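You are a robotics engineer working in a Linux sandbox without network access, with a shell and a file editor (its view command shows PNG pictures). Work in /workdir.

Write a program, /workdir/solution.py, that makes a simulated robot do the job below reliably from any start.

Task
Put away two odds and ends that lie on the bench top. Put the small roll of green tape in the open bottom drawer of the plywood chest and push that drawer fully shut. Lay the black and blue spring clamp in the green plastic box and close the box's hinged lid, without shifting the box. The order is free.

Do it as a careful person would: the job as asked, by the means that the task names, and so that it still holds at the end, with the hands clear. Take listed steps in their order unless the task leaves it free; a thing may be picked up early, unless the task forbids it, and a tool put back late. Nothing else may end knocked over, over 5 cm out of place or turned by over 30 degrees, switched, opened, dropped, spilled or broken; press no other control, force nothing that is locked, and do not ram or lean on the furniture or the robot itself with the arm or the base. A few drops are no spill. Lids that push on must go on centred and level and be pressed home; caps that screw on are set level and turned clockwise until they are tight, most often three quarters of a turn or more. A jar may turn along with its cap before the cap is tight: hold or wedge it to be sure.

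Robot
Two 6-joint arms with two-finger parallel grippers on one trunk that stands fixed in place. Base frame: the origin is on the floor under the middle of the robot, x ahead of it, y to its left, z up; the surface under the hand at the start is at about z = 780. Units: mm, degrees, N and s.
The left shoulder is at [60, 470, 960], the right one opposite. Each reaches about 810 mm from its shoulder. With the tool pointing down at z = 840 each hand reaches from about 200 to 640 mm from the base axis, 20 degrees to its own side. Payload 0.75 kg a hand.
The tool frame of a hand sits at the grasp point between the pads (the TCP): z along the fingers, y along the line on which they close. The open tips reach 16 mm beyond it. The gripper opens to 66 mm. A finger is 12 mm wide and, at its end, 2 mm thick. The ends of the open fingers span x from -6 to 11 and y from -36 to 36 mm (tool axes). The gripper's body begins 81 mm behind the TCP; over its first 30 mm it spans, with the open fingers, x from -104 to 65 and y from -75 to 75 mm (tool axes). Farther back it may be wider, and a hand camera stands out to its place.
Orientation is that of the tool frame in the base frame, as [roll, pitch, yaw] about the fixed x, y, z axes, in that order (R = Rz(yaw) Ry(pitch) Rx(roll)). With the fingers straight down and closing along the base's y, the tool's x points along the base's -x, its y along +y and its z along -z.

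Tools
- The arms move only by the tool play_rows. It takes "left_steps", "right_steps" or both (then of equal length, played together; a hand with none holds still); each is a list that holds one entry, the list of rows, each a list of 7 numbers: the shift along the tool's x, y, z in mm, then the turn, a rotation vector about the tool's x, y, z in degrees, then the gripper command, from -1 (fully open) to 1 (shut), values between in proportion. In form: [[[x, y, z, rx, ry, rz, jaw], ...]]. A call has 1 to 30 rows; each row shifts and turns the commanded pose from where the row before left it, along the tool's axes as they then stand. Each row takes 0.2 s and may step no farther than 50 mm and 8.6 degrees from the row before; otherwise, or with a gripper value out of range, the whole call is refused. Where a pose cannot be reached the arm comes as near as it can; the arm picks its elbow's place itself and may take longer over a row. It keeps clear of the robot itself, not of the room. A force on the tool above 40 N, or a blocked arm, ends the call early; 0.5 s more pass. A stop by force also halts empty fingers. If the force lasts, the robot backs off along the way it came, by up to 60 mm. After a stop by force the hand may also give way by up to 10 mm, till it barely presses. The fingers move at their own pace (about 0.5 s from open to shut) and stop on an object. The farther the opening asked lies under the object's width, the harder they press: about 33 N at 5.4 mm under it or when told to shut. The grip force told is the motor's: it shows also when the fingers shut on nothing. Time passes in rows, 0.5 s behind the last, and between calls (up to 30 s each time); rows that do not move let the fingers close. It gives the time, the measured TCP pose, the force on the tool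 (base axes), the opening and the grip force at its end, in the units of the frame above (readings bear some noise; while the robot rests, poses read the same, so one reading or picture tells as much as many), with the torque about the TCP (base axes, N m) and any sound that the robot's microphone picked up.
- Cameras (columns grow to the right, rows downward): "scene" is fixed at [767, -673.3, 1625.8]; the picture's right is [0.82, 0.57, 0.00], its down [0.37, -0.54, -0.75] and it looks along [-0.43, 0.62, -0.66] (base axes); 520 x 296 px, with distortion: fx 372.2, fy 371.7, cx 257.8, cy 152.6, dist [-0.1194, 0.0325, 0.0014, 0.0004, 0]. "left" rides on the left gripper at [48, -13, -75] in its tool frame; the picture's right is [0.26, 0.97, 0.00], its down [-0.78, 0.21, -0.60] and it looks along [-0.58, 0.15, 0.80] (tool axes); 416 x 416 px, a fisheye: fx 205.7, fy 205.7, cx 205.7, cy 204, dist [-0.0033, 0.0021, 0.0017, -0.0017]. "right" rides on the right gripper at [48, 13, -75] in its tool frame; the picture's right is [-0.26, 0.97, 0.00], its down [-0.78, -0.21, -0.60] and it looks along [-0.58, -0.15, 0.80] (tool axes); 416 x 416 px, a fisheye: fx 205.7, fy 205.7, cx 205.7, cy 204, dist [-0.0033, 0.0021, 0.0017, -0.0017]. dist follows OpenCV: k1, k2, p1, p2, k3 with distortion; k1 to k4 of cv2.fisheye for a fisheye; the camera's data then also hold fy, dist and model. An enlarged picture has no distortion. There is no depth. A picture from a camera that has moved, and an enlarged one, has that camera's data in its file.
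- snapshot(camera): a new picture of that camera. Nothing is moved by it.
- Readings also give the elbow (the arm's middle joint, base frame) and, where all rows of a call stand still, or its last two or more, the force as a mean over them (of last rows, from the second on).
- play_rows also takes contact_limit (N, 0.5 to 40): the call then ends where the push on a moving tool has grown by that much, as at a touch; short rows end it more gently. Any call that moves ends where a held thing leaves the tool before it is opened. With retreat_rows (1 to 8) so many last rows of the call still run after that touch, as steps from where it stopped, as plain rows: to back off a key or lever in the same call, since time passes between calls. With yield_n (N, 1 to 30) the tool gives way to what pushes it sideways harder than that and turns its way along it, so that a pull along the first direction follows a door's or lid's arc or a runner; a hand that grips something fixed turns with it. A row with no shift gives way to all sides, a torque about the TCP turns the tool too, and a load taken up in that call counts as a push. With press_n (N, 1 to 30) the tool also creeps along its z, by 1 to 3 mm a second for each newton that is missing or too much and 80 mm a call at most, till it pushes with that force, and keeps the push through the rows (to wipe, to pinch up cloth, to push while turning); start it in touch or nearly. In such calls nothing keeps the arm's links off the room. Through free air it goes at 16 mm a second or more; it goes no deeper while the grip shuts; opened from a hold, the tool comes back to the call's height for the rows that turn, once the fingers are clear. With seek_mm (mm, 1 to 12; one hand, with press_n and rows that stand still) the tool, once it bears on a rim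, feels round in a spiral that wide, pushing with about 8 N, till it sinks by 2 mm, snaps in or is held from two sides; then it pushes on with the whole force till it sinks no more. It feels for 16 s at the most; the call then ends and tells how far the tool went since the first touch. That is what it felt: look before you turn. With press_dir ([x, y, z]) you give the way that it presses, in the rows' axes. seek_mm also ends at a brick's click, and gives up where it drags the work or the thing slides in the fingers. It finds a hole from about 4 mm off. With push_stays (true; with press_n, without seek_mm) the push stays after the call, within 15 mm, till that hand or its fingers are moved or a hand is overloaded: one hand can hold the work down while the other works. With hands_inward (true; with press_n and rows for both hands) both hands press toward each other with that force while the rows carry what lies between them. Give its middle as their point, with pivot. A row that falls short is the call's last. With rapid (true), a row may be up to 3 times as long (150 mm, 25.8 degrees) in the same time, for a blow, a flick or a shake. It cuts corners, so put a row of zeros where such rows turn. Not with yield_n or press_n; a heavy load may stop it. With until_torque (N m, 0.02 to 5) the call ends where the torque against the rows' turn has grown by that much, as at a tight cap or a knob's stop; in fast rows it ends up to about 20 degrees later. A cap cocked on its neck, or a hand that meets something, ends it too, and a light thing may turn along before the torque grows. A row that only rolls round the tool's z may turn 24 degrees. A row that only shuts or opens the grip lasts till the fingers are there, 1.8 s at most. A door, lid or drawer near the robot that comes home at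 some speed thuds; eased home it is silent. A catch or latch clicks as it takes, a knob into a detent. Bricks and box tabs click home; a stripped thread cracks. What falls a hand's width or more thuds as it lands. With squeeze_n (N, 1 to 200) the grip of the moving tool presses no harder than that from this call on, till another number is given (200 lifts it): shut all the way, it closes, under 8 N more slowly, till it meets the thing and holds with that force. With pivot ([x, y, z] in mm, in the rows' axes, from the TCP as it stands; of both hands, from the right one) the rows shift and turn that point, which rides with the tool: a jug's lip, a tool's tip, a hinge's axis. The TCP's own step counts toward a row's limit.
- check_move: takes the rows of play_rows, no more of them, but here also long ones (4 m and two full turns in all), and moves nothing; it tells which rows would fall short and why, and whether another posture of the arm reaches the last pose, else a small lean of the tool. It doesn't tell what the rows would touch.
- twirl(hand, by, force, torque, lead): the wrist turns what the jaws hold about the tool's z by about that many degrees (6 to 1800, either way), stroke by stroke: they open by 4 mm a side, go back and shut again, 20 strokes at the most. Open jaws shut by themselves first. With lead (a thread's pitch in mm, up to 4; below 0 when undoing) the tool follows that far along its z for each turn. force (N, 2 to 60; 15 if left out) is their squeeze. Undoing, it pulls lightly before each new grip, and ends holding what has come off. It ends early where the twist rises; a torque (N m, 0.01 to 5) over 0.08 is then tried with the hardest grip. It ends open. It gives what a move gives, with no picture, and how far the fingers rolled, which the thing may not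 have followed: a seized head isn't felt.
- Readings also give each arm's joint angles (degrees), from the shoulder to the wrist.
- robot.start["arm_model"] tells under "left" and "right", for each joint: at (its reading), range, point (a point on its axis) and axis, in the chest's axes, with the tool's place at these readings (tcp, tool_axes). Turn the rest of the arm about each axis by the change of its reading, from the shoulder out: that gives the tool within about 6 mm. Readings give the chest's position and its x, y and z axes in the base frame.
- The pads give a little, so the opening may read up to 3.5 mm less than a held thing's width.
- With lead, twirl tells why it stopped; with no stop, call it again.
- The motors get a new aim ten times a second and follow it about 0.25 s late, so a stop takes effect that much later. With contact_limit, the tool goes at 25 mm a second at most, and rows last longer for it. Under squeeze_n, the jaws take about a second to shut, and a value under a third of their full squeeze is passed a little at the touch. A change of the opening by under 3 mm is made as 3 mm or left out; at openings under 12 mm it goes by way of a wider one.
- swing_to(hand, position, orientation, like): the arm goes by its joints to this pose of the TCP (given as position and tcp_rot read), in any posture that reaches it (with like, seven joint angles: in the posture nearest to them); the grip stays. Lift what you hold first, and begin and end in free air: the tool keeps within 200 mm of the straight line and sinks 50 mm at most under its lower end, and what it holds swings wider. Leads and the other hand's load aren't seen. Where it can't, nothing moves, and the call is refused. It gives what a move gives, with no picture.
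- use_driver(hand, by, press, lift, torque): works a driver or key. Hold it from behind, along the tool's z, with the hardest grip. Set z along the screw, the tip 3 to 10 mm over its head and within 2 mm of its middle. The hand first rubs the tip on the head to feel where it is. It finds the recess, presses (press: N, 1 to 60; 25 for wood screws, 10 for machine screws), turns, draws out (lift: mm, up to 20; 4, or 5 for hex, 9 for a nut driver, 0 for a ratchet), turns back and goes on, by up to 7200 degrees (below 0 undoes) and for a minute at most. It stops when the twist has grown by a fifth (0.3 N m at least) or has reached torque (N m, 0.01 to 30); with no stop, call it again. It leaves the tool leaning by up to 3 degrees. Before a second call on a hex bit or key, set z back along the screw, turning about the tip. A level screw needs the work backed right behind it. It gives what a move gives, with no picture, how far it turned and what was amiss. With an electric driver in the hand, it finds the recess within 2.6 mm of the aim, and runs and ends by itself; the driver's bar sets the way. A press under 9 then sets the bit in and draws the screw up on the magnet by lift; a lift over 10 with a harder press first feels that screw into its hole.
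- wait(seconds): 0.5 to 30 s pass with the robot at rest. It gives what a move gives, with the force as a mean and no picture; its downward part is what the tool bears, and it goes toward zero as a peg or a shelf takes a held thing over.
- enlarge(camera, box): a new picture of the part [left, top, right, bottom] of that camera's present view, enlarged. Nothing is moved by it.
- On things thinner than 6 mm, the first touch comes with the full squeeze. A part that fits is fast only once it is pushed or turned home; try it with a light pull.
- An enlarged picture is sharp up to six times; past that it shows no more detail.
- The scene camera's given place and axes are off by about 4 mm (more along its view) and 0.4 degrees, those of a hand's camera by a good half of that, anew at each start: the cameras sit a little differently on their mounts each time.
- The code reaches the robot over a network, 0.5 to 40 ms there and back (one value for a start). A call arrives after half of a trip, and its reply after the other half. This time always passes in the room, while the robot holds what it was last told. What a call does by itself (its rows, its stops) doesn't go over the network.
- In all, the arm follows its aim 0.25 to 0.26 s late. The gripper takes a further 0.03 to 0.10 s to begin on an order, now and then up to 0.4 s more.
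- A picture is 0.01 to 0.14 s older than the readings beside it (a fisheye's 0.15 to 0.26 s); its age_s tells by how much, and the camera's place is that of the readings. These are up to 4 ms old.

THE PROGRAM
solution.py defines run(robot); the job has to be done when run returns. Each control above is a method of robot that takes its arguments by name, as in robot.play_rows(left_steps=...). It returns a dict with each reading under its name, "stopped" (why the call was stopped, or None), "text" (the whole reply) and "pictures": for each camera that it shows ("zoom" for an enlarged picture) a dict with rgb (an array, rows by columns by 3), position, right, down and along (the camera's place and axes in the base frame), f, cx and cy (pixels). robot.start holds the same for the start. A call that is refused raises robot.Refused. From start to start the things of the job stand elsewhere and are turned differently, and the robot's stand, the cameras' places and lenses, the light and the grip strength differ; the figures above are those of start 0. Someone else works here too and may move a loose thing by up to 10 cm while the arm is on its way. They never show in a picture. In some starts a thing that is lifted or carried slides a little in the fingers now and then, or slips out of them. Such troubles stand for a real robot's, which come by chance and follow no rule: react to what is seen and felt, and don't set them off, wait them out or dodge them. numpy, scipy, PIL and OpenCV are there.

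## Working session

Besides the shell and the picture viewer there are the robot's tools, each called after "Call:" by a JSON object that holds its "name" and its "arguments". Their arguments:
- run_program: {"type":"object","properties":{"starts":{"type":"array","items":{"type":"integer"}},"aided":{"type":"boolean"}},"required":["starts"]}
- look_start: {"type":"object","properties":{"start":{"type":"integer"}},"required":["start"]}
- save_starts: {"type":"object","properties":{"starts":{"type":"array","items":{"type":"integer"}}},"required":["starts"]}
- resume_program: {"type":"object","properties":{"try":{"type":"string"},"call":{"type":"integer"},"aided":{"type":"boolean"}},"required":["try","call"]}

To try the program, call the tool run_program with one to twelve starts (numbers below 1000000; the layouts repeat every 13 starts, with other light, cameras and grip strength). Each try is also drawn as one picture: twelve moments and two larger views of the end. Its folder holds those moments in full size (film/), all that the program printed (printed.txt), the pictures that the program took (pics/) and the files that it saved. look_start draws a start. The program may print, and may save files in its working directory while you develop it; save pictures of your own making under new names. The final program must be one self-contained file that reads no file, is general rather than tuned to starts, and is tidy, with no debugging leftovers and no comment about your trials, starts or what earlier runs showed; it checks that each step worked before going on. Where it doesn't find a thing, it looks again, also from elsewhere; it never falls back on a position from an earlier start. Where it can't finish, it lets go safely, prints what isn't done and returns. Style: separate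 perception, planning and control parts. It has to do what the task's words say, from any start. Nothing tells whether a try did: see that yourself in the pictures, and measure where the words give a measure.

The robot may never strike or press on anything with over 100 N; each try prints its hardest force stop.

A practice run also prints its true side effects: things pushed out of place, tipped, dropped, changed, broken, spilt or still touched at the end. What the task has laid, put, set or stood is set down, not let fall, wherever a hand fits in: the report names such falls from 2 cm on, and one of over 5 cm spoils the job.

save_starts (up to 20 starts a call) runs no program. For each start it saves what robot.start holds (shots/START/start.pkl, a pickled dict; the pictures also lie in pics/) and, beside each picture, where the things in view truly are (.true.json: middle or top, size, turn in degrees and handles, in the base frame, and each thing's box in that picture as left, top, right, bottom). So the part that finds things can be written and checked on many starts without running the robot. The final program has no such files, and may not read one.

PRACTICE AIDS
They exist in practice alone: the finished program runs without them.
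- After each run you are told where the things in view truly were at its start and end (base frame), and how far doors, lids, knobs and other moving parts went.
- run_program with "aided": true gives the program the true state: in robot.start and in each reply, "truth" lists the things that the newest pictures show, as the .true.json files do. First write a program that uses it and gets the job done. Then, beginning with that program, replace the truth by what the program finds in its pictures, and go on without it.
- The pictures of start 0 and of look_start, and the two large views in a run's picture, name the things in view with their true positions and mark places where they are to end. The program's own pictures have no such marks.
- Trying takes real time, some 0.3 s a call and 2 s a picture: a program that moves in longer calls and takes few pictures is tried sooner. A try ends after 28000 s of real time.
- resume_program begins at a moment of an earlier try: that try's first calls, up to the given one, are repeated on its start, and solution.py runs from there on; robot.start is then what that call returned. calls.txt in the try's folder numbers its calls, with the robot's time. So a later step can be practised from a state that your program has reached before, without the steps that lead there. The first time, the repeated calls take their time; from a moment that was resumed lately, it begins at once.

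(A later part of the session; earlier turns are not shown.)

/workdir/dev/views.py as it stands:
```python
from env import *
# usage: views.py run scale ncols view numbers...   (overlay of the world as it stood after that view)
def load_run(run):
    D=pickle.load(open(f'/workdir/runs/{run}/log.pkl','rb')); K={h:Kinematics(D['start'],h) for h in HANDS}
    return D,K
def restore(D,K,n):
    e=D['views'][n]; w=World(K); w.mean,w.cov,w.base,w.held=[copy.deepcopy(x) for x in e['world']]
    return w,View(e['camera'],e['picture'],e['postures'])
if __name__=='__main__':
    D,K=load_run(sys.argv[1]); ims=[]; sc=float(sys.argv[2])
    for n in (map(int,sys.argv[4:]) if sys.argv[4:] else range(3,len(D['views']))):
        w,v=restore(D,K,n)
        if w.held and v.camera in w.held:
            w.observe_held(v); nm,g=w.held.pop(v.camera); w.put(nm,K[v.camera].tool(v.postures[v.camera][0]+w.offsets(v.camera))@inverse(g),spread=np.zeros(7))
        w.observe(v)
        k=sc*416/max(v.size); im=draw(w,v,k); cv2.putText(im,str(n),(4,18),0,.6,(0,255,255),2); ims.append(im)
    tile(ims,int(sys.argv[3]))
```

Call:
{"name": "run_program", "arguments": {"starts": [24,26,27,28,29,30,31,32,33,34,36,38]}}

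```text
start 24: the program ran to its end; ended at 185 s after 67 calls; force stops 1, the hardest at 45 N; side effects: none; picture: runs/014_start24/film.png
truly, at the start (base frame, mm): spare insulating tape middle [329.0, 359.0, 789.0], turned -161.0 degrees; odds and ends drawer top [652.0, 150.0, 806.0], turned -90.0 degrees; odds and ends drawer middle [659.0, 150.0, 874.0], slid to 260.0 (shut 0.0, open 285.0); spring clamp middle [315.0, 183.0, 792.0], turned 134.0 degrees; green box top [379.0, -132.0, 784.0], turned -28.0 degrees; plastic box lid middle [431.0, -33.0, 890.0], turned to 105.0 degrees (shut 0.0, open 105.0); lid middle [535.0, -525.0, 990.0], turned -70.0 degrees; water bottle middle [535.0, -525.0, 886.0], turned -70.0 degrees; cut-off axle rod middle [505.0, -350.0, 786.0], turned -87.0 degrees
truly, at the end (base frame, mm): odds and ends drawer middle [919.0, 150.0, 874.0], slid to -0.0 (shut 0.0, open 285.0); plastic box lid middle [378.0, -135.0, 847.0], turned to -0.0 degrees (shut 0.0, open 105.0); lid middle [535.0, -525.0, 990.0], turned -70.0 degrees; water bottle middle [535.0, -525.0, 886.0], turned -70.0 degrees; cut-off axle rod middle [505.0, -350.0, 786.0], turned -87.0 degrees; drill stand middle [575.0, 450.0, 800.0], turned -90.0 degrees
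truly, parts that move: odds and ends drawer slides from 0 (shut) to 285 (open) mm: 260 at the start, -0 to 260 on the way, -0 at the end; plastic box lid turns from 0 (shut) to 105 (open) degrees: 105 at the start, -0 to 105 on the way, -0 at the end; drill drawer slides from 0 (shut) to 285 (open) mm: 0 at the start, 0 to 0 on the way, 0 at the end; hand tool drawer slides from 0 (shut) to 285 (open) mm: 0 at the start, 0 to 0 on the way, 0 at the end; caliper slider slides from 0 (shut) to 140 (open) mm: 0 at the start, 0 to 0 on the way, 0 at the end; left eye shield turns from 0 (shut) to 95 (open) degrees: -0 at the start, -0 to -0 on the way, -0 at the end

start 26: the program ran to its end; ended at 158 s after 65 calls; force stops 0; side effects: none; picture: runs/014_start26/film.png
truly, at the start (base frame, mm): spare insulating tape middle [330.0, 228.0, 789.0], turned -68.0 degrees; odds and ends drawer top [652.0, 100.0, 806.0], turned -90.0 degrees; odds and ends drawer middle [659.0, 100.0, 874.0], slid to 260.0 (shut 0.0, open 285.0); spring clamp middle [354.0, 88.0, 792.0], turned -168.0 degrees; green box top [382.0, -88.0, 784.0], turned -119.0 degrees; plastic box lid middle [479.0, -143.0, 890.0], turned to 105.0 degrees (shut 0.0, open 105.0); lid middle [535.0, -575.0, 990.0], turned -70.0 degrees; water bottle middle [535.0, -575.0, 886.0], turned -70.0 degrees; cut-off axle rod middle [505.0, -400.0, 786.0], turned -87.0 degrees
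truly, at the end (base frame, mm): odds and ends drawer middle [919.0, 100.0, 874.0], slid to -0.0 (shut 0.0, open 285.0); plastic box lid middle [379.0, -87.0, 847.0], turned to -0.0 degrees (shut 0.0, open 105.0); lid middle [535.0, -575.0, 990.0], turned -70.0 degrees; water bottle middle [535.0, -575.0, 886.0], turned -70.0 degrees; cut-off axle rod middle [505.0, -400.0, 786.0], turned -87.0 degrees; cut-off bolt middle [549.0, -398.0, 785.0], turned -70.0 degrees; drill stand middle [575.0, 400.0, 800.0], turned -90.0 degrees
truly, parts that move: odds and ends drawer slides from 0 (shut) to 285 (open) mm: 260 at the start, -0 to 260 on the way, -0 at the end; plastic box lid turns from 0 (shut) to 105 (open) degrees: 105 at the start, -0 to 105 on the way, -0 at the end; drill drawer slides from 0 (shut) to 285 (open) mm: 0 at the start, 0 to 0 on the way, 0 at the end; hand tool drawer slides from 0 (shut) to 285 (open) mm: 0 at the start, 0 to 0 on the way, 0 at the end; caliper slider slides from 0 (shut) to 140 (open) mm: 0 at the start, 0 to 0 on the way, 0 at the end; left eye shield turns from 0 (shut) to 95 (open) degrees: -0 at the start, -0 to -0 on the way, -0 at the end; left tool rest slides from 0 (shut) to 14 (open) mm: 0 at the start, 0 to 0 on the way, 0 at the end

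start 27: the program ran to its end; ended at 794 s after 258 calls; force stops 0; side effects: none; picture: runs/014_start27/film.png
truly, at the start (base frame, mm): spare insulating tape middle [314.0, 324.0, 789.0], turned 63.0 degrees; odds and ends drawer middle [659.0, 100.0, 874.0], slid to 260.0 (shut 0.0, open 285.0); spring clamp middle [286.0, 152.0, 792.0], turned 83.0 degrees; green box top [370.0, -125.0, 784.0], turned 68.0 degrees; plastic box lid middle [266.0, -83.0, 890.0], turned to 105.0 degrees (shut 0.0, open 105.0); lid middle [535.0, -575.0, 990.0], turned -70.0 degrees; water bottle middle [535.0, -575.0, 886.0], turned -70.0 degrees; cut-off axle rod middle [505.0, -400.0, 786.0], turned -87.0 degrees
truly, at the end (base frame, mm): odds and ends drawer middle [919.0, 100.0, 874.0], slid to -0.0 (shut 0.0, open 285.0); spring clamp middle [389.0, -134.0, 796.0], turned -112.0 degrees; green box top [369.0, -126.0, 784.0], turned 68.0 degrees; plastic box lid middle [371.0, -127.0, 847.0], turned to -0.0 degrees (shut 0.0, open 105.0); water bottle middle [535.0, -575.0, 886.0], turned -70.0 degrees; cut-off axle rod middle [505.0, -400.0, 786.0], turned -87.0 degrees; cut-off bolt middle [549.0, -398.0, 785.0], turned -70.0 degrees; drill stand middle [575.0, 400.0, 800.0], turned -90.0 degrees
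truly, parts that move: odds and ends drawer slides from 0 (shut) to 285 (open) mm: 260 at the start, -0 to 260 on the way, -0 at the end; plastic box lid turns from 0 (shut) to 105 (open) degrees: 105 at the start, 0 to 105 on the way, -0 at the end; drill drawer slides from 0 (shut) to 285 (open) mm: 0 at the start, 0 to 0 on the way, 0 at the end; caliper slider slides from 0 (shut) to 140 (open) mm: 0 at the start, 0 to 0 on the way, 0 at the end; hand tool drawer slides from 0 (shut) to 285 (open) mm: 0 at the start, 0 to 0 on the way, 0 at the end; left eye shield turns from 0 (shut) to 95 (open) degrees: -0 at the start, -0 to -0 on the way, -0 at the end; left tool rest slides from 0 (shut) to 14 (open) mm: 0 at the start, 0 to 0 on the way, 0 at the end
['the tape has been moved']

start 28: the program ran to its end; ended at 163 s after 63 calls; force stops 1, the hardest at 40 N; side effects: none; picture: runs/014_start28/film.png
truly, at the start (base frame, mm): spare insulating tape middle [372.0, 418.0, 789.0], turned -25.0 degrees; odds and ends drawer middle [709.0, 200.0, 874.0], slid to 260.0 (shut 0.0, open 285.0); spring clamp middle [383.0, 277.0, 792.0], turned -147.0 degrees; green box top [386.0, 74.0, 784.0], turned -149.0 degrees; plastic box lid middle [444.0, -22.0, 890.0], turned to 105.0 degrees (shut 0.0, open 105.0); lid middle [585.0, -475.0, 990.0], turned -70.0 degrees; water bottle middle [585.0, -475.0, 886.0], turned -70.0 degrees; plastic box middle [386.0, 74.0, 801.0], turned -149.0 degrees
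truly, at the end (base frame, mm): odds and ends drawer middle [969.0, 200.0, 874.0], slid to -0.0 (shut 0.0, open 285.0); green box top [387.0, 73.0, 784.0], turned -149.0 degrees; plastic box lid middle [386.0, 75.0, 847.0], turned to -0.0 degrees (shut 0.0, open 105.0); water bottle middle [585.0, -475.0, 886.0], turned -70.0 degrees
truly, parts that move: odds and ends drawer slides from 0 (shut) to 285 (open) mm: 260 at the start, -0 to 260 on the way, -0 at the end; plastic box lid turns from 0 (shut) to 105 (open) degrees: 105 at the start, -0 to 105 on the way, -0 at the end; drill drawer slides from 0 (shut) to 285 (open) mm: 0 at the start, 0 to 0 on the way, 0 at the end; hand tool drawer slides from 0 (shut) to 285 (open) mm: 0 at the start, 0 to 0 on the way, 0 at the end; caliper slider slides from 0 (shut) to 140 (open) mm: 0 at the start, 0 to 0 on the way, 0 at the end; parts scale tare button slides from 0 (shut) to 2 (open) mm: -0 at the start, -0 to -0 on the way, -0 at the end; left eye shield turns from 0 (shut) to 95 (open) degrees: -0 at the start, -0 to -0 on the way, -0 at the end

start 29: the program ran to its end; ended at 267 s after 104 calls; force stops 0; side effects: none; picture: runs/014_start29/film.png
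truly, at the start (base frame, mm): spare insulating tape middle [340.0, 180.0, 789.0], turned -90.0 degrees; odds and ends drawer middle [659.0, -150.0, 874.0], slid to 260.0 (shut 0.0, open 285.0); spring clamp middle [453.0, 67.0, 792.0], turned -40.0 degrees; green box top [322.0, -224.0, 784.0], turned -118.0 degrees; plastic box lid middle [411.0, -271.0, 896.0], turned to 95.4 degrees (shut 0.0, open 105.0); plastic box middle [322.0, -224.0, 801.0], turned -118.0 degrees; work glove middle [381.0, 466.0, 782.0], its own corners (two of the hem, then the upper outer ends) [[278.0, 529.0, 781.0], [265.0, 413.0, 781.0], [493.0, 435.0, 782.0], [493.0, 508.0, 782.0]], the middle of its top edge [493.0, 453.0, 782.0], 100% lying open; vice jaw middle [235.0, 750.0, 850.0], slid to 0.0 (shut 0.0, open 80.0)
truly, at the end (base frame, mm): odds and ends drawer middle [919.0, -150.0, 874.0], slid to -0.0 (shut 0.0, open 285.0); spring clamp middle [344.0, -232.0, 796.0], turned -117.0 degrees; green box top [322.0, -224.0, 784.0], turned -118.0 degrees; plastic box lid middle [320.0, -222.0, 847.0], turned to -0.0 degrees (shut 0.0, open 105.0); work glove middle [381.0, 466.0, 782.0], its own corners (two of the hem, then the upper outer ends) [[278.0, 529.0, 781.0], [265.0, 413.0, 781.0], [493.0, 435.0, 782.0], [493.0, 508.0, 782.0]], the middle of its top edge [493.0, 453.0, 782.0], 100% lying open; vice jaw middle [235.0, 750.0, 850.0], slid to 0.0 (shut 0.0, open 80.0); plastic box middle [322.0, -224.0, 801.0], turned -118.0 degrees; used 6.5 mm twist drill bit middle [572.0, -450.0, 787.0], turned -88.0 degrees; lid middle [535.0, -825.0, 990.0], turned -70.0 degrees; cut-off axle rod middle [505.0, -650.0, 786.0], turned -87.0 degrees
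truly, parts that move: odds and ends drawer slides from 0 (shut) to 285 (open) mm: 260 at the start, -0 to 260 on the way, -0 at the end; plastic box lid turns from 0 (shut) to 105 (open) degrees: 95.4 at the start, -0 to 105 on the way, -0 at the end; vice jaw slides from 0 (shut) to 80 (open) mm: 0 at the start, 0 to 0 on the way, 0 at the end; drill drawer slides from 0 (shut) to 285 (open) mm: -0 at the start, -0 to -0 on the way, -0 at the end; hand tool drawer slides from 0 (shut) to 285 (open) mm: 0 at the start, 0 to 0 on the way, 0 at the end; caliper slider slides from 0 (shut) to 140 (open) mm: 0 at the start, 0 to 0 on the way, 0 at the end; parts scale tare button slides from 0 (shut) to 2 (open) mm: -0 at the start, -0 to -0 on the way, -0 at the end; left eye shield turns from 0 (shut) to 95 (open) degrees: -0 at the start, -0 to -0 on the way, -0 at the end

start 30: the program ran to its end; ended at 183 s after 73 calls; force stops 0; side effects: none; picture: runs/014_start30/film.png
truly, at the start (base frame, mm): spare insulating tape middle [299.0, 347.0, 789.0], turned -110.0 degrees; odds and ends drawer middle [659.0, 150.0, 874.0], slid to 260.0 (shut 0.0, open 285.0); spring clamp middle [398.0, 206.0, 792.0], turned 76.0 degrees; green box top [373.0, -91.0, 784.0], turned 153.0 degrees; plastic box lid middle [323.0, -191.0, 890.0], turned to 105.0 degrees (shut 0.0, open 105.0); lid middle [535.0, -525.0, 990.0], turned -70.0 degrees; water bottle middle [535.0, -525.0, 886.0], turned -70.0 degrees; cut-off axle rod middle [505.0, -350.0, 786.0], turned -87.0 degrees
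truly, at the end (base frame, mm): odds and ends drawer middle [919.0, 150.0, 874.0], slid to -0.0 (shut 0.0, open 285.0); spring clamp middle [359.0, -118.0, 796.0], turned 152.0 degrees; green box top [371.0, -95.0, 784.0], turned 154.0 degrees; plastic box lid middle [372.0, -92.0, 847.0], turned to -0.0 degrees (shut 0.0, open 105.0); lid middle [535.0, -525.0, 990.0], turned -70.0 degrees; water bottle middle [535.0, -525.0, 886.0], turned -70.0 degrees; cut-off axle rod middle [505.0, -350.0, 786.0], turned -87.0 degrees; drill stand middle [575.0, 450.0, 800.0], turned -90.0 degrees
truly, parts that move: odds and ends drawer slides from 0 (shut) to 285 (open) mm: 260 at the start, -0 to 260 on the way, -0 at the end; plastic box lid turns from 0 (shut) to 105 (open) degrees: 105 at the start, -0 to 105 on the way, -0 at the end; drill drawer slides from 0 (shut) to 285 (open) mm: 0 at the start, 0 to 0 on the way, 0 at the end; hand tool drawer slides from 0 (shut) to 285 (open) mm: 0 at the start, 0 to 0 on the way, 0 at the end; caliper slider slides from 0 (shut) to 140 (open) mm: 0 at the start, 0 to 0 on the way, 0 at the end
["the inside of the drawer can't be seen"]

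start 31: the program ran to its end; ended at 169 s after 66 calls; force stops 0; side effects: none; picture: runs/014_start31/film.png
truly, at the start (base frame, mm): spare insulating tape middle [379.0, 235.0, 789.0], turned -111.0 degrees; odds and ends drawer middle [659.0, 200.0, 874.0], slid to 260.0 (shut 0.0, open 285.0); spring clamp middle [365.0, 84.0, 792.0], turned 78.0 degrees; green box top [313.0, -182.0, 784.0], turned -119.0 degrees; plastic box lid middle [411.0, -236.0, 890.0], turned to 105.0 degrees (shut 0.0, open 105.0); plastic box middle [313.0, -182.0, 801.0], turned -119.0 degrees; spare sanding block middle [590.0, 121.0, 843.0], turned 2.0 degrees
truly, at the end (base frame, mm): odds and ends drawer middle [919.0, 200.0, 874.0], slid to -0.0 (shut 0.0, open 285.0); green box top [314.0, -181.0, 784.0], turned -119.0 degrees; plastic box lid middle [311.0, -180.0, 847.0], turned to -0.0 degrees (shut 0.0, open 105.0); lid middle [535.0, -475.0, 990.0], turned -70.0 degrees; water bottle middle [535.0, -475.0, 886.0], turned -70.0 degrees; drill stand middle [575.0, 500.0, 800.0], turned -90.0 degrees
truly, parts that move: odds and ends drawer slides from 0 (shut) to 285 (open) mm: 260 at the start, -0 to 260 on the way, -0 at the end; plastic box lid turns from 0 (shut) to 105 (open) degrees: 105 at the start, -0 to 105 on the way, -0 at the end; drill drawer slides from 0 (shut) to 285 (open) mm: 0 at the start, 0 to 0 on the way, 0 at the end; hand tool drawer slides from 0 (shut) to 285 (open) mm: 0 at the start, 0 to 0 on the way, 0 at the end

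start 32: the program ran to its end; ended at 188 s after 72 calls; force stops 0; side effects: none; picture: runs/014_start32/film.png
truly, at the start (base frame, mm): spare insulating tape middle [390.0, 301.0, 789.0], turned 155.0 degrees; odds and ends drawer top [652.0, 100.0, 806.0], turned -90.0 degrees; odds and ends drawer middle [659.0, 100.0, 874.0], slid to 260.0 (shut 0.0, open 285.0); spring clamp middle [336.0, 145.0, 792.0], turned 26.0 degrees; green box top [374.0, -87.0, 784.0], turned -153.0 degrees; plastic box lid middle [424.0, -187.0, 890.0], turned to 105.0 degrees (shut 0.0, open 105.0); lid middle [535.0, -575.0, 990.0], turned -70.0 degrees; water bottle middle [535.0, -575.0, 886.0], turned -70.0 degrees; cut-off axle rod middle [505.0, -400.0, 786.0], turned -87.0 degrees; plastic box middle [374.0, -87.0, 801.0], turned -153.0 degrees
truly, at the end (base frame, mm): odds and ends drawer middle [919.0, 100.0, 874.0], slid to -0.0 (shut 0.0, open 285.0); spring clamp middle [383.0, -108.0, 796.0], turned -153.0 degrees; plastic box lid middle [373.0, -86.0, 847.0], turned to -0.0 degrees (shut 0.0, open 105.0); lid middle [535.0, -575.0, 990.0], turned -70.0 degrees; water bottle middle [535.0, -575.0, 886.0], turned -70.0 degrees; cut-off axle rod middle [505.0, -400.0, 786.0], turned -87.0 degrees; 5 mm twist drill bit middle [575.0, 430.0, 833.0], turned -145.0 degrees; cut-off bolt middle [549.0, -398.0, 785.0], turned -70.0 degrees
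truly, parts that move: odds and ends drawer slides from 0 (shut) to 285 (open) mm: 260 at the start, -0 to 260 on the way, -0 at the end; plastic box lid turns from 0 (shut) to 105 (open) degrees: 105 at the start, -0 to 105 on the way, -0 at the end; drill drawer slides from 0 (shut) to 285 (open) mm: 0 at the start, 0 to 0 on the way, 0 at the end; hand tool drawer slides from 0 (shut) to 285 (open) mm: 0 at the start, 0 to 0 on the way, 0 at the end; caliper slider slides from 0 (shut) to 140 (open) mm: 0 at the start, 0 to 0 on the way, 0 at the end; left eye shield turns from 0 (shut) to 95 (open) degrees: -0 at the start, -0 to -0 on the way, -0 at the end; left tool rest slides from 0 (shut) to 14 (open) mm: 0 at the start, 0 to 0 on the way, 0 at the end

start 33: the program ran to its end; ended at 195 s after 69 calls; force stops 0; side effects: none; picture: runs/014_start33/film.png
truly, at the start (base frame, mm): spare insulating tape middle [297.0, 166.0, 789.0], turned 138.0 degrees; odds and ends drawer middle [659.0, 150.0, 874.0], slid to 260.0 (shut 0.0, open 285.0); spring clamp middle [373.0, 42.0, 792.0], turned -27.0 degrees; green box top [295.0, -172.0, 784.0], turned -77.0 degrees; plastic box lid middle [404.0, -147.0, 890.0], turned to 105.0 degrees (shut 0.0, open 105.0); plastic box middle [295.0, -172.0, 801.0], turned -77.0 degrees
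truly, at the end (base frame, mm): odds and ends drawer middle [919.0, 150.0, 874.0], slid to -0.0 (shut 0.0, open 285.0); green box top [295.0, -172.0, 784.0], turned -77.0 degrees; plastic box lid middle [292.0, -173.0, 847.0], turned to -0.0 degrees (shut 0.0, open 105.0); lid middle [535.0, -525.0, 990.0], turned -70.0 degrees; water bottle middle [535.0, -525.0, 886.0], turned -70.0 degrees; cut-off axle rod middle [505.0, -350.0, 786.0], turned -87.0 degrees; drill stand middle [575.0, 450.0, 800.0], turned -90.0 degrees
truly, parts that move: odds and ends drawer slides from 0 (shut) to 285 (open) mm: 260 at the start, -0 to 260 on the way, -0 at the end; plastic box lid turns from 0 (shut) to 105 (open) degrees: 105 at the start, -0 to 105 on the way, -0 at the end; drill drawer slides from 0 (shut) to 285 (open) mm: 0 at the start, 0 to 0 on the way, 0 at the end; hand tool drawer slides from 0 (shut) to 285 (open) mm: 0 at the start, 0 to 0 on the way, 0 at the end; caliper slider slides from 0 (shut) to 140 (open) mm: 0 at the start, 0 to 0 on the way, 0 at the end; left eye shield turns from 0 (shut) to 95 (open) degrees: -0 at the start, -0 to -0 on the way, -0 at the end; left tool rest slides from 0 (shut) to 14 (open) mm: 0 at the start, 0 to 0 on the way, 0 at the end

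start 34: the program ran to its end; ended at 203 s after 74 calls; force stops 1, the hardest at 42 N; side effects: none; picture: runs/014_start34/film.png
truly, at the start (base frame, mm): spare insulating tape middle [322.0, 95.0, 789.0], turned -87.0 degrees; odds and ends drawer top [652.0, 100.0, 806.0], turned -90.0 degrees; odds and ends drawer middle [659.0, 100.0, 874.0], slid to 260.0 (shut 0.0, open 285.0); spring clamp middle [278.0, -84.0, 793.0], turned -67.0 degrees; green box top [360.0, -373.0, 784.0], turned -49.0 degrees; plastic box lid middle [444.0, -299.0, 890.0], turned to 105.0 degrees (shut 0.0, open 105.0); plastic box middle [360.0, -373.0, 801.0], turned -49.0 degrees; 5 mm twist drill bit middle [575.0, 430.0, 833.0], turned -145.0 degrees; 4 mm twist drill bit middle [575.0, 460.0, 827.0], turned 90.0 degrees
truly, at the end (base frame, mm): odds and ends drawer middle [919.0, 100.0, 874.0], slid to -0.0 (shut 0.0, open 285.0); plastic box lid middle [358.0, -374.0, 847.0], turned to -0.0 degrees (shut 0.0, open 105.0); lid middle [535.0, -575.0, 990.0], turned -70.0 degrees; water bottle middle [535.0, -575.0, 886.0], turned -70.0 degrees; plastic box middle [360.0, -372.0, 801.0], turned -49.0 degrees; cut-off axle rod middle [505.0, -400.0, 786.0], turned -87.0 degrees; cut-off bolt middle [549.0, -398.0, 785.0], turned -70.0 degrees
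truly, parts that move: odds and ends drawer slides from 0 (shut) to 285 (open) mm: 260 at the start, -0 to 260 on the way, -0 at the end; plastic box lid turns from 0 (shut) to 105 (open) degrees: 105 at the start, -0 to 105 on the way, -0 at the end; drill drawer slides from 0 (shut) to 285 (open) mm: 0 at the start, 0 to 0 on the way, 0 at the end; hand tool drawer slides from 0 (shut) to 285 (open) mm: 0 at the start, 0 to 0 on the way, 0 at the end; caliper slider slides from 0 (shut) to 140 (open) mm: 0 at the start, 0 to 0 on the way, 0 at the end; left eye shield turns from 0 (shut) to 95 (open) degrees: -0 at the start, -0 to -0 on the way, -0 at the end; left tool rest slides from 0 (shut) to 14 (open) mm: 0 at the start, 0 to 0 on the way, 0 at the end
["the chest isn't where it was"]

start 36: the program ran to its end; ended at 180 s after 71 calls; force stops 0; side effects: none; picture: runs/014_start36/film.png
truly, at the start (base frame, mm): spare insulating tape middle [288.0, 370.0, 789.0], turned 167.0 degrees; odds and ends drawer middle [659.0, 150.0, 874.0], slid to 260.0 (shut 0.0, open 285.0); spring clamp middle [427.0, 259.0, 792.0], turned -69.0 degrees; green box top [410.0, -7.0, 784.0], turned 97.0 degrees; plastic box lid middle [299.0, -20.0, 890.0], turned to 105.0 degrees (shut 0.0, open 105.0); lid middle [535.0, -525.0, 990.0], turned -70.0 degrees; water bottle middle [535.0, -525.0, 886.0], turned -70.0 degrees; cut-off axle rod middle [505.0, -350.0, 786.0], turned -87.0 degrees
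truly, at the end (base frame, mm): odds and ends drawer middle [919.0, 150.0, 874.0], slid to -0.0 (shut 0.0, open 285.0); plastic box lid middle [412.0, -6.0, 847.0], turned to -0.0 degrees (shut 0.0, open 105.0); lid middle [535.0, -525.0, 990.0], turned -70.0 degrees; water bottle middle [535.0, -525.0, 886.0], turned -70.0 degrees; drill stand middle [575.0, 450.0, 800.0], turned -90.0 degrees; cut-off axle rod middle [505.0, -350.0, 786.0], turned -87.0 degrees
truly, parts that move: odds and ends drawer slides from 0 (shut) to 285 (open) mm: 260 at the start, -0 to 260 on the way, -0 at the end; plastic box lid turns from 0 (shut) to 105 (open) degrees: 105 at the start, -0 to 105 on the way, -0 at the end; drill drawer slides from 0 (shut) to 285 (open) mm: 0 at the start, 0 to 0 on the way, 0 at the end; hand tool drawer slides from 0 (shut) to 285 (open) mm: 0 at the start, 0 to 0 on the way, 0 at the end; caliper slider slides from 0 (shut) to 140 (open) mm: 0 at the start, 0 to 0 on the way, 0 at the end; left eye shield turns from 0 (shut) to 95 (open) degrees: -0 at the start, -0 to -0 on the way, -0 at the end; left tool rest slides from 0 (shut) to 14 (open) mm: 0 at the start, 0 to 0 on the way, 0 at the end

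start 38: the program ran to its end; ended at 280 s after 105 calls; force stops 0; side effects: none; picture: runs/014_start38/film.png
truly, at the start (base frame, mm): spare insulating tape middle [482.0, 270.0, 789.0], turned -60.0 degrees; odds and ends drawer middle [709.0, 200.0, 874.0], slid to 260.0 (shut 0.0, open 285.0); spring clamp middle [482.0, 112.0, 792.0], turned -72.0 degrees; green box top [367.0, -178.0, 784.0], turned 77.0 degrees; plastic box lid middle [258.0, -152.0, 890.0], turned to 105.0 degrees (shut 0.0, open 105.0); lid middle [585.0, -475.0, 990.0], turned -70.0 degrees; water bottle middle [585.0, -475.0, 886.0], turned -70.0 degrees
truly, at the end (base frame, mm): odds and ends drawer middle [969.0, 200.0, 874.0], slid to -0.0 (shut 0.0, open 285.0); spring clamp middle [368.0, -170.0, 796.0], turned -105.0 degrees; green box top [362.0, -175.0, 784.0], turned 78.0 degrees; plastic box lid middle [365.0, -176.0, 847.0], turned to -0.0 degrees (shut 0.0, open 105.0); lid middle [585.0, -475.0, 990.0], turned -70.0 degrees; water bottle middle [585.0, -475.0, 886.0], turned -70.0 degrees
truly, parts that move: odds and ends drawer slides from 0 (shut) to 285 (open) mm: 260 at the start, -0 to 260 on the way, -0 at the end; plastic box lid turns from 0 (shut) to 105 (open) degrees: 105 at the start, -0 to 105 on the way, -0 at the end; drill drawer slides from 0 (shut) to 285 (open) mm: 0 at the start, 0 to 0 on the way, 0 at the end; hand tool drawer slides from 0 (shut) to 285 (open) mm: 0 at the start, 0 to 0 on the way, 0 at the end; caliper slider slides from 0 (shut) to 140 (open) mm: 0 at the start, 0 to 0 on the way, 0 at the end
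['the clamp has been moved', 'the clamp has slid in the fingers', 'the clamp has slid in the fingers', "the box isn't where it was", 'the box has been moved']
```

```bash
cd /workdir; grep -v "  [lr] to\|press at\|plan viewpoint\|WITHDRAW\|route\|opening" runs/014_start27/log.txt | cut -c1-165 | sed -n '9,60p'; echo ...; grep -c TAKE runs/014_start27/log.txt; grep -v "  [lr] to\|press at\|plan viewpoint\|WITHDRAW\|route\|opening" runs/014_start27/log.txt | cut -c1-150 | grep -B8 -A3 SHUT_DRAWER
```

```text
[2 6s]  obs v3 left {'ch': 0.94, 'bo': 0.62, 'cl': 0.92}  ch(751,96,780,-0d,j260.3) bo(365,-128,780,68d,j104.7) ta(308,321,780) cl(304,154,780,83d)
[2 6s]  plan transfer left margin 10 merit -5 at [629.  98. 844.] tilt 33 ('InDrawer', 0, (True,)) 
[2 6s] TAKE
[4 16s]  obs v4 left {'ch': 0.88, 'ta': 0.0, 'cl': 0.81}  ch(751,98,780,-0d,j259.9) bo(365,-126,780,68d,j104.7) ta(309,322,780) cl(304,156,780,82d)
[4 16s]  find v4+0 tape True  ch(751,98,780,-0d,j259.9) bo(365,-127,780,68d,j104.7) ta(370,268,780) cl(304,155,780,82d)
[4 16s] SETBACK the tape has been moved
[4 16s] RECOVER
[4 16s]  plan transfer left margin 12 merit 1 at [631.  98. 844.] tilt 34 ('InDrawer', 0, (True,)) 
[4 16s] TAKE
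[6 26s]  obs v5 left {'ch': 1.0, 'bo': 0.7, 'ta': 0.99, 'cl': 0.87}  ch(750,98,780,-0d,j260.1) bo(364,-128,780,68d,j104.8) ta(376,266,780) cl(303,156,780,83d)
[8 29s]  obs v6 left {'ch': 1.0, 'bo': 0.9, 'ta': 0.98, 'cl': 0.83}  ch(750,98,780,-0d,j260.1) bo(364,-128,780,68d,j104.9) ta(376,267,780) cl(303,156,780,83d)
[11 34s] SET_DOWN left
[12 34s]  held v7 True [3.  0.3 0.8] [0.2 0.3 0. ]
[12 34s]  plan transfer left margin 11 merit -0 at [633. 100. 845.] tilt 33 ('InDrawer', 0, ()) 
[15 43s]  held v8 True [ 0.2 -0.1  0.4] [ 0.  -0.2 -0. ]
[15 43s]  obs v8 left {'ch': 0.66}  ch(751,98,779,-0d,j260.3) bo(364,-127,779,68d,j104.9) cl(304,156,779,83d)
[22 64s] LOCATE tape
[24 66s]  obs v9 left {'ch': 0.96, 'ta': 0.81}  ch(751,97,779,-0d,j260.1) bo(364,-128,779,68d,j104.9) cl(304,156,779,83d) ta(637,123,805)
[24 66s] SHUT_DRAWER
[24 66s]  plan drawer_push left margin 33 merit 24 at [735. 205. 961.] tilt 88  
[28 85s]   !! stopped in row 16 (left hand): the force on the tool changed by as much as was asked; the commanded pose now l []
[28 85s]   feel 8 True at [735.8 204.6 962.9] F [ 2.4 -2.7 -0.4]
[31 90s]  obs v10 left {'ch': 0.99}  ch(750,97,779,-0d,j-0.7) bo(364,-128,779,68d,j104.9) cl(304,156,779,83d)
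[31 90s]  plan transfer left margin 5 merit -20 at [383. -89. 809.] tilt 36 ('InBox', 0, (True,)) 
[31 90s]  plan transfer right margin 5 merit -35 at [ 375. -108.  815.] tilt 31 ('InBox', 0, (True,)) 
[33 103s]  obs v11 left {'ch': 0.86, 'bo': 0.88, 'cl': 0.85}  ch(750,97,779,-0d,j-0.8) bo(363,-130,779,68d,j104.9) cl(305,155,779,83d)
[33 103s]  plan transfer left margin 5 merit -20 at [384. -90. 809.] tilt 35 ('InBox', 0, (False,)) 
[33 103s]  plan transfer right margin 13 merit 11 at [ 354. -154.  808.] tilt 3 ('InBox', 0, (False,)) 
[33 103s]  plan transfer left margin 5 merit -20 at [384. -90. 809.] tilt 35 ('InBox', 0, (True,)) 
[33 103s]  plan transfer right margin 4 merit -36 at [ 375. -108.  816.] tilt 32 ('InBox', 0, (True,)) 
[33 103s]  plan transfer left margin 10 merit -2 at [390.  33. 807.] tilt 16 ('OnBench', 0, (True,)) 
[33 103s]  plan transfer right margin 2 merit -43 at [419.  77. 805.] tilt 32 ('OnBench', 0, (True,)) 
[33 103s] TAKE
[35 124s]  obs v12 left {'bo': 0.65, 'cl': 0.97}  ch(750,97,779,-0d,j-0.8) bo(363,-130,779,68d,j104.9) cl(305,157,779,83d)
[38 127s]  obs v13 left {'bo': 0.78, 'cl': 0.95}  ch(750,97,779,-0d,j-0.8) bo(365,-130,779,68d,j104.9) cl(305,158,779,82d)
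[41 132s] SET_DOWN left
[42 132s]  held v14 True [-0.3  0.2 -0.4] [ 0.7 -0.2  0.5]
[42 132s]  plan transfer left margin 10 merit 1 at [390.  34. 806.] tilt 14 ('OnBench', 0, ()) 
[44 140s]  held v15 True [-0.2  0.  -0.5] [-0.1  0.2 -0.3]
[50 150s]  obs v16 left {'bo': 0.71, 'cl': 0.88}  ch(750,97,779,-0d,j-0.8) bo(364,-130,779,68d,j104.9) cl(406,42,779,-146d)
[50 150s]  plan transfer left margin -2 merit -54 at [ 363. -140.  820.] tilt 39 ('InBox', 0, (True,)) 
[50 150s]  plan transfer right margin 2 merit -24 at [ 353. -157.  810.] tilt 5 ('InBox', 0, (True,)) 
[52 163s]  obs v17 left {'ch': 0.95, 'bo': 0.88, 'cl': 0.89}  ch(750,98,779,-0d,j-0.7) bo(364,-130,779,68d,j104.8) cl(407,42,779,-146d)
[52 163s]  plan transfer left margin 5 merit -21 at [384. -92. 809.] tilt 35 ('InBox', 0, (False,)) 
[52 163s]  plan transfer right margin 13 merit 11 at [ 354. -157.  809.] tilt 3 ('InBox', 0, (False,)) 
[52 163s]  plan transfer left margin -2 merit -55 at [ 363. -140.  820.] tilt 39 ('InBox', 0, (True,)) 
[52 163s]  plan transfer right margin 3 merit -23 at [ 353. -157.  811.] tilt 5 ('InBox', 0, (True,)) 
[52 163s]  plan transfer left margin 11 merit 4 at [299.  78. 806.] tilt 24 ('OnBench', 0, (True,)) 
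[52 163s]  plan transfer right margin -1 merit -39 at [293.  75. 803.] tilt 5 ('OnBench', 0, (True,)) 
[52 163s] TAKE
[54 186s]  obs v18 left {'bo': 0.59, 'cl': 0.91}  ch(750,98,779,-0d,j-0.7) bo(364,-129,779,68d,j104.9) cl(407,43,779,-146d)
[57 189s]  obs v19 left {'bo': 0.69, 'cl': 0.92}  ch(749,98,779,-0d,j-0.7) bo(364,-129,779,68d,j104.9) cl(406,43,779,-146d)
...
13
[8 29s]  obs v6 left {'ch': 1.0, 'bo': 0.9, 'ta': 0.98, 'cl': 0.83}  ch(750,98,780,-0d,j260.1) bo(364,-128,780,68d,j104.9) ta(376,267,780) cl(303,156,
[11 34s] SET_DOWN left
[12 34s]  held v7 True [3.  0.3 0.8] [0.2 0.3 0. ]
[12 34s]  plan transfer left margin 11 merit -0 at [633. 100. 845.] tilt 33 ('InDrawer', 0, ()) 
[15 43s]  held v8 True [ 0.2 -0.1  0.4] [ 0.  -0.2 -0. ]
[15 43s]  obs v8 left {'ch': 0.66}  ch(751,98,779,-0d,j260.3) bo(364,-127,779,68d,j104.9) cl(304,156,779,83d)
[22 64s] LOCATE tape
[24 66s]  obs v9 left {'ch': 0.96, 'ta': 0.81}  ch(751,97,779,-0d,j260.1) bo(364,-128,779,68d,j104.9) cl(304,156,779,83d) ta(637,123,805)
[24 66s] SHUT_DRAWER
[24 66s]  plan drawer_push left margin 33 merit 24 at [735. 205. 961.] tilt 88  
[28 85s]   !! stopped in row 16 (left hand): the force on the tool changed by as much as was asked; the commanded pose now l []
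[28 85s]   feel 8 True at [735.8 204.6 962.9] F [ 2.4 -2.7 -0.4]
```

```bash
cd /workdir; for s in 24 28 34; do grep -B2 -A1 "passed its limit" runs/014_start$s/log.txt | cut -c1-140; done; echo; grep -A8 SHUT_DRAWER runs/014_start*/log.txt >/dev/null; for f in runs/014_start*/log.txt; do awk '/SHUT_DRAWER/{p=1} p&&/obs/{print $4,$5,$6,$7; match($0,/ch\([^)]*\)/); printf "%s; ", substr($0,RSTART,RLENGTH); exit}' $f | tr '\n' ' '; done
```

```text
[27 82s]   !! stopped in row 11 (left hand): the force on the tool changed by as much as was asked; the commanded pose now l []
[27 82s]   feel 14 True at [727.2 251.4 960.5] F [-2.4  1.1  1.3]
[28 84s]   !! stopped in row 6 (left hand): the force on the tool passed its limit at 45 N (the readings are from after the  []
[28 84s]   feel 40 True at [727.1 252.  959.7] F [-7.3  2.   0.4]
[23 63s]   l to [495. 305. 962.] miss [-0.5 -0.3 -0.3] F [ 1. -2.  4.] w0.0 d297 
[25 70s]   l to [771. 304. 961.] miss [ 1.2  2.5 -1.5] F [-21.   4.   3.] w0.0 d541 T
[26 75s]   !! stopped in row 19 (left hand): the force on the tool passed its limit at 40 N (the readings are from after the []
[26 75s]   feel 10 True at [786.1 301.1 961.6] F [-5.5  0.6  0.2]
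[34 110s]   !! stopped in row 11 (left hand): the force on the tool changed by as much as was asked; the commanded pose now l ['heard: thud'
[34 110s]   feel 20 True at [743.4 191.8 963.7] F [ 0.7 -0.8  0.6]
[35 112s]   !! stopped in row 5 (left hand): the force on the tool passed its limit at 42 N (the readings are from after the  []
[35 112s]   feel 40 True at [742.9 189.3 961.5] F [ 6.3 -4.4  0.8]

v9 left {'ch': 0.9, ch(746,150,780,0d,j2.0); v9 left {'ch': 0.94} ch(752,100,779,0d,j-0.6); v10 left {'ch': 0.99} ch(750,97,779,-0d,j-0.7); v9 left {'ch': 0.81} ch(799,199,780,-0d,j0.4); v15 right {'ch': 0.84, ch(752,-159,782,-1d,j1.8); v11 left {'ch': 0.85} ch(757,143,781,-0d,j2.5); v9 left {'ch': 0.8} ch(745,192,780,0d,j1.3); v9 left {'ch': 0.86, ch(756,98,779,0d,j0.8); v9 left {'ch': 0.94} ch(757,147,780,-0d,j-0.0); v13 left {'ch': 0.79} ch(759,91,779,1d,j0.7); v9 left {'ch': 0.98} ch(754,153,779,-0d,j-0.1); v9 left {'ch': 0.92} ch(799,200,778,-1d,j1.5); 
```

```bash
cd /workdir; grep -n "has slid" runs/014_start38/log.txt | head -1; awk '/has slid/{p++} p>=1' runs/014_start38/log.txt | grep -v "plan viewpoint\|WITHDRAW\|route\|press at" | cut -c1-170 | head -64; cat dev/t6.py | head -30
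```

```text
109:[65 191s] SETBACK the clamp has slid in the fingers
[65 191s] SETBACK the clamp has slid in the fingers
[65 191s] RECOVER
[65 191s] SET_DOWN right
[66 191s]  held v21 True [ 0.1 -0.1 -0. ] [-0.3 -0.  -0. ]
[66 191s]  plan transfer right margin 11 merit 6 at [ 371. -159.  816.] tilt 26 ('InBox', 0, ()) 
[68 201s]   r to [ 381. -161.  907.] miss [1.7 0.  1. ] F [14. 11. -3.] w52.7 d438 
[69 201s]  held v22 True [-1.2 -0.3 -1.8] [ 0.5 -3.6  1.6]
[69 201s] SETBACK the clamp has slid in the fingers
[69 201s] RECOVER
[69 201s] SET_DOWN right
[70 201s]  held v23 True [-0.1  0.  -0. ] [0.4 0.  0.1]
[70 201s]  plan transfer right margin 11 merit 7 at [ 354. -213.  807.] tilt 18 ('InBox', 0, ()) 
[72 211s]   r to [ 369. -201.  898.] miss [-0.7 -1.1 -2.6] F [2. 1. 2.] w52.7 d481 
[73 211s]  held v24 True [-1.1 -0.2  0. ] [-1.  -0.1 -0.4]
[73 211s]  obs v24 right {'bo': 0.07}  bo(363,-183,776,77d,j105.0) ch(800,203,776,-1d,j0.2)
[73 211s]  find v24+0 box False  bo(363,-183,776,77d,j105.0) ch(800,203,776,-1d,j0.2)
[73 211s] SETBACK the box isn't where it was
[73 211s] RECOVER box
[73 211s] LOCATE box
[74 216s]   r to [ 331. -210. 1181.] miss [-2.  -0.3  3.5] F [ -1.   1. -10.] w52.0 d525 
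[75 216s]  obs v25 right {'bo': 0.37}  bo(363,-183,776,77d,j105.0) ch(800,203,776,-1d,j0.2)
[75 216s]  find v25+0 box False  bo(363,-183,776,77d,j105.0) ch(800,203,776,-1d,j0.2)
[76 216s]  obs v26 scene {'ch': 0.46, 'bo': 0.93}  bo(363,-183,777,77d,j105.0) ch(800,203,777,-1d,j0.1)
[76 216s] SET_DOWN right
[77 216s]  held v27 True [-2.   0.1 -1.4] [ 0.9 -3.3 -0. ]
[77 216s]  plan transfer right margin 12 merit 9 at [ 355. -215.  812.] tilt 19 ('InBox', 0, ()) 
[78 221s]   r to [ 371. -207.  901.] miss [-1.5 -0.8 -4.9] F [2. 2. 5.] w52.0 d483 
[79 221s]  held v28 True [-1.   0.3  0. ] [ 1.  -0.3  0.5]
[79 221s]  obs v28 right {'bo': 0.09}  bo(363,-183,777,77d,j105.0) ch(800,203,777,-1d,j0.1)
[79 221s]  find v28+0 box False  bo(363,-183,777,77d,j105.0) ch(800,203,777,-1d,j0.1)
[80 224s]   r to [ 371. -207.  901.] miss [-0.5 -0.4  0.7] F [1. 0. 4.] w52.0 d482 
[81 228s]   r to [ 357. -217.  827.] miss [1.8 2.1 1.1] F [ -9. -12.   3.] w52.0 d448 
[82 230s]   r to [ 355. -215.  812.] miss [ 0.2  1.2 -2.4] F [-10. -12.   8.] w52.0 d449 
[83 232s]   opening 64.0 -> 64.1
[84 236s]   r to [ 371. -207.  901.] miss [ 0.5 -1.6  2.7] F [-14. -10.  -2.] w64.1 d481 
[85 236s]  obs v29 right {'bo': 0.19, 'cl': 0.86}  bo(363,-183,777,77d,j105.0) ch(800,204,777,-1d,j0.1) cl(358,-193,781,-103d)
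[85 236s] SHUT_LID
[85 236s] TIP_LID
[85 236s]  plan lid_push left margin 30 merit 14 at [ 404. -136.  883.] tilt 43  
[85 236s]  plan lid_push right margin 30 merit 22 at [ 395. -193.  887.] tilt 14  
[87 245s]   r to [ 206. -149.  972.] miss [-0.2 -1.5 -2.2] F [1. 2. 7.] w0.0 d384 
[88 245s]  obs v30 right {'ch': 0.44, 'bo': 0.09}  bo(363,-183,777,77d,j105.0) ch(800,204,777,-1d,j0.1)
[88 245s]  find v30+0 box True  bo(390,-187,777,78d,j104.1) ch(800,204,777,-1d,j0.1)
[88 245s] SETBACK the box has been moved
[88 245s] RECOVER
[88 245s] SHUT_LID
[88 245s] TIP_LID
[88 245s]  plan lid_push left margin 29 merit 12 at [ 432. -124.  883.] tilt 44  
[88 245s]  plan lid_push right margin 30 merit 22 at [ 422. -196.  887.] tilt 15  
[89 248s]   r to [ 234. -159.  973.] miss [0.7 0.1 0.9] F [-0. 16.  1.] w0.0 d370 
[90 248s]  obs v31 right {'ch': 0.0, 'bo': 0.82}  bo(390,-186,777,78d,j103.7) ch(800,204,777,-1d,j0.1)
[91 250s]   r to [ 235. -156.  924.] miss [-0.2  0.6 -0.3] F [-1.  1.  6.] w0.0 d347 
[93 262s]   r to [ 422. -196.  912.] miss [-0.7  1.7  0. ] F [ -1.  -2. -11.] w0.0 d444 
[93 262s] PRESS_LID
[93 262s]  plan lid_press right margin 31 merit 27 at [ 434. -195.  864.] tilt 1  
[94 264s]   r to [ 434. -195.  909.] miss [-0.1 -1.  -3. ] F [-15. -11.  -3.] w0.0 d482 
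[95 264s]  obs v32 right {'bo': 0.94}  bo(387,-177,777,78d,j8.0) ch(801,205,777,-1d,j0.1)
[96 266s]   r to [ 430. -186.  882.] miss [-1.6 -0.  -1.4] F [4. 2. 6.] w0.0 d476 
[97 268s]   r to [ 430. -186.  874.] miss [-0.6 -0.1 -1. ] F [5. 3. 9.] w0.0 d473 T
[103 273s]   !!  ['heard: click']
[104 276s]   r to [ 430. -187.  911.] miss [1.6 0.6 4.4] F [ -1.  -2. -10.] w0.0 d480 
[105 280s]   r to [ 327. -470. 1157.] miss [-0.5 -0.3 -2.1] F [11.  1.  8.] w0.0 d454 
[105 280s] END cpu 51 offsets [ 0.2  0.6 -0.5  0.1  1.9  5.1] [-2.4  1.5 -2.4  0.6 -0.6 -1.3] bench 776.7
from views import *
def desc(K,T):
    q=K.joints(T); return f'tilt{np.degrees(np.arccos(-T[2,2])):.0f} d{K.stretch(T):.0f}'
for s in sys.argv[1:]:
    D,K=load_run(f'010_start{s}'); w,v=restore(D,K,3); w.observe(v); P=Planner(w); op=w.joint('chest')
    m=FloorMap(w,v,shifted(drawer_frame(w.frame('chest'),op),DRAWER_FLOOR*UP),(26,op),(-117,117),odd_on_wood); goal=InDrawer(w,m)
    t=time.time(); p=max((P.transfer(h,GRIPS['tape'][0],goal) for h in HANDS),key=lambda p:p.merit)
    print(s,p.hand,f'margin {p.margin:.0f} merit {p.merit:.0f}',apply(inverse(goal.frame),p.poses[3][:3,3]).round(),desc(K[p.hand],p.poses[3]@p.poses[2]),f'land{np.degrees(np.arccos(p.poses[3][2,2])):.0f} {time.time()-t:.0f}s')
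```

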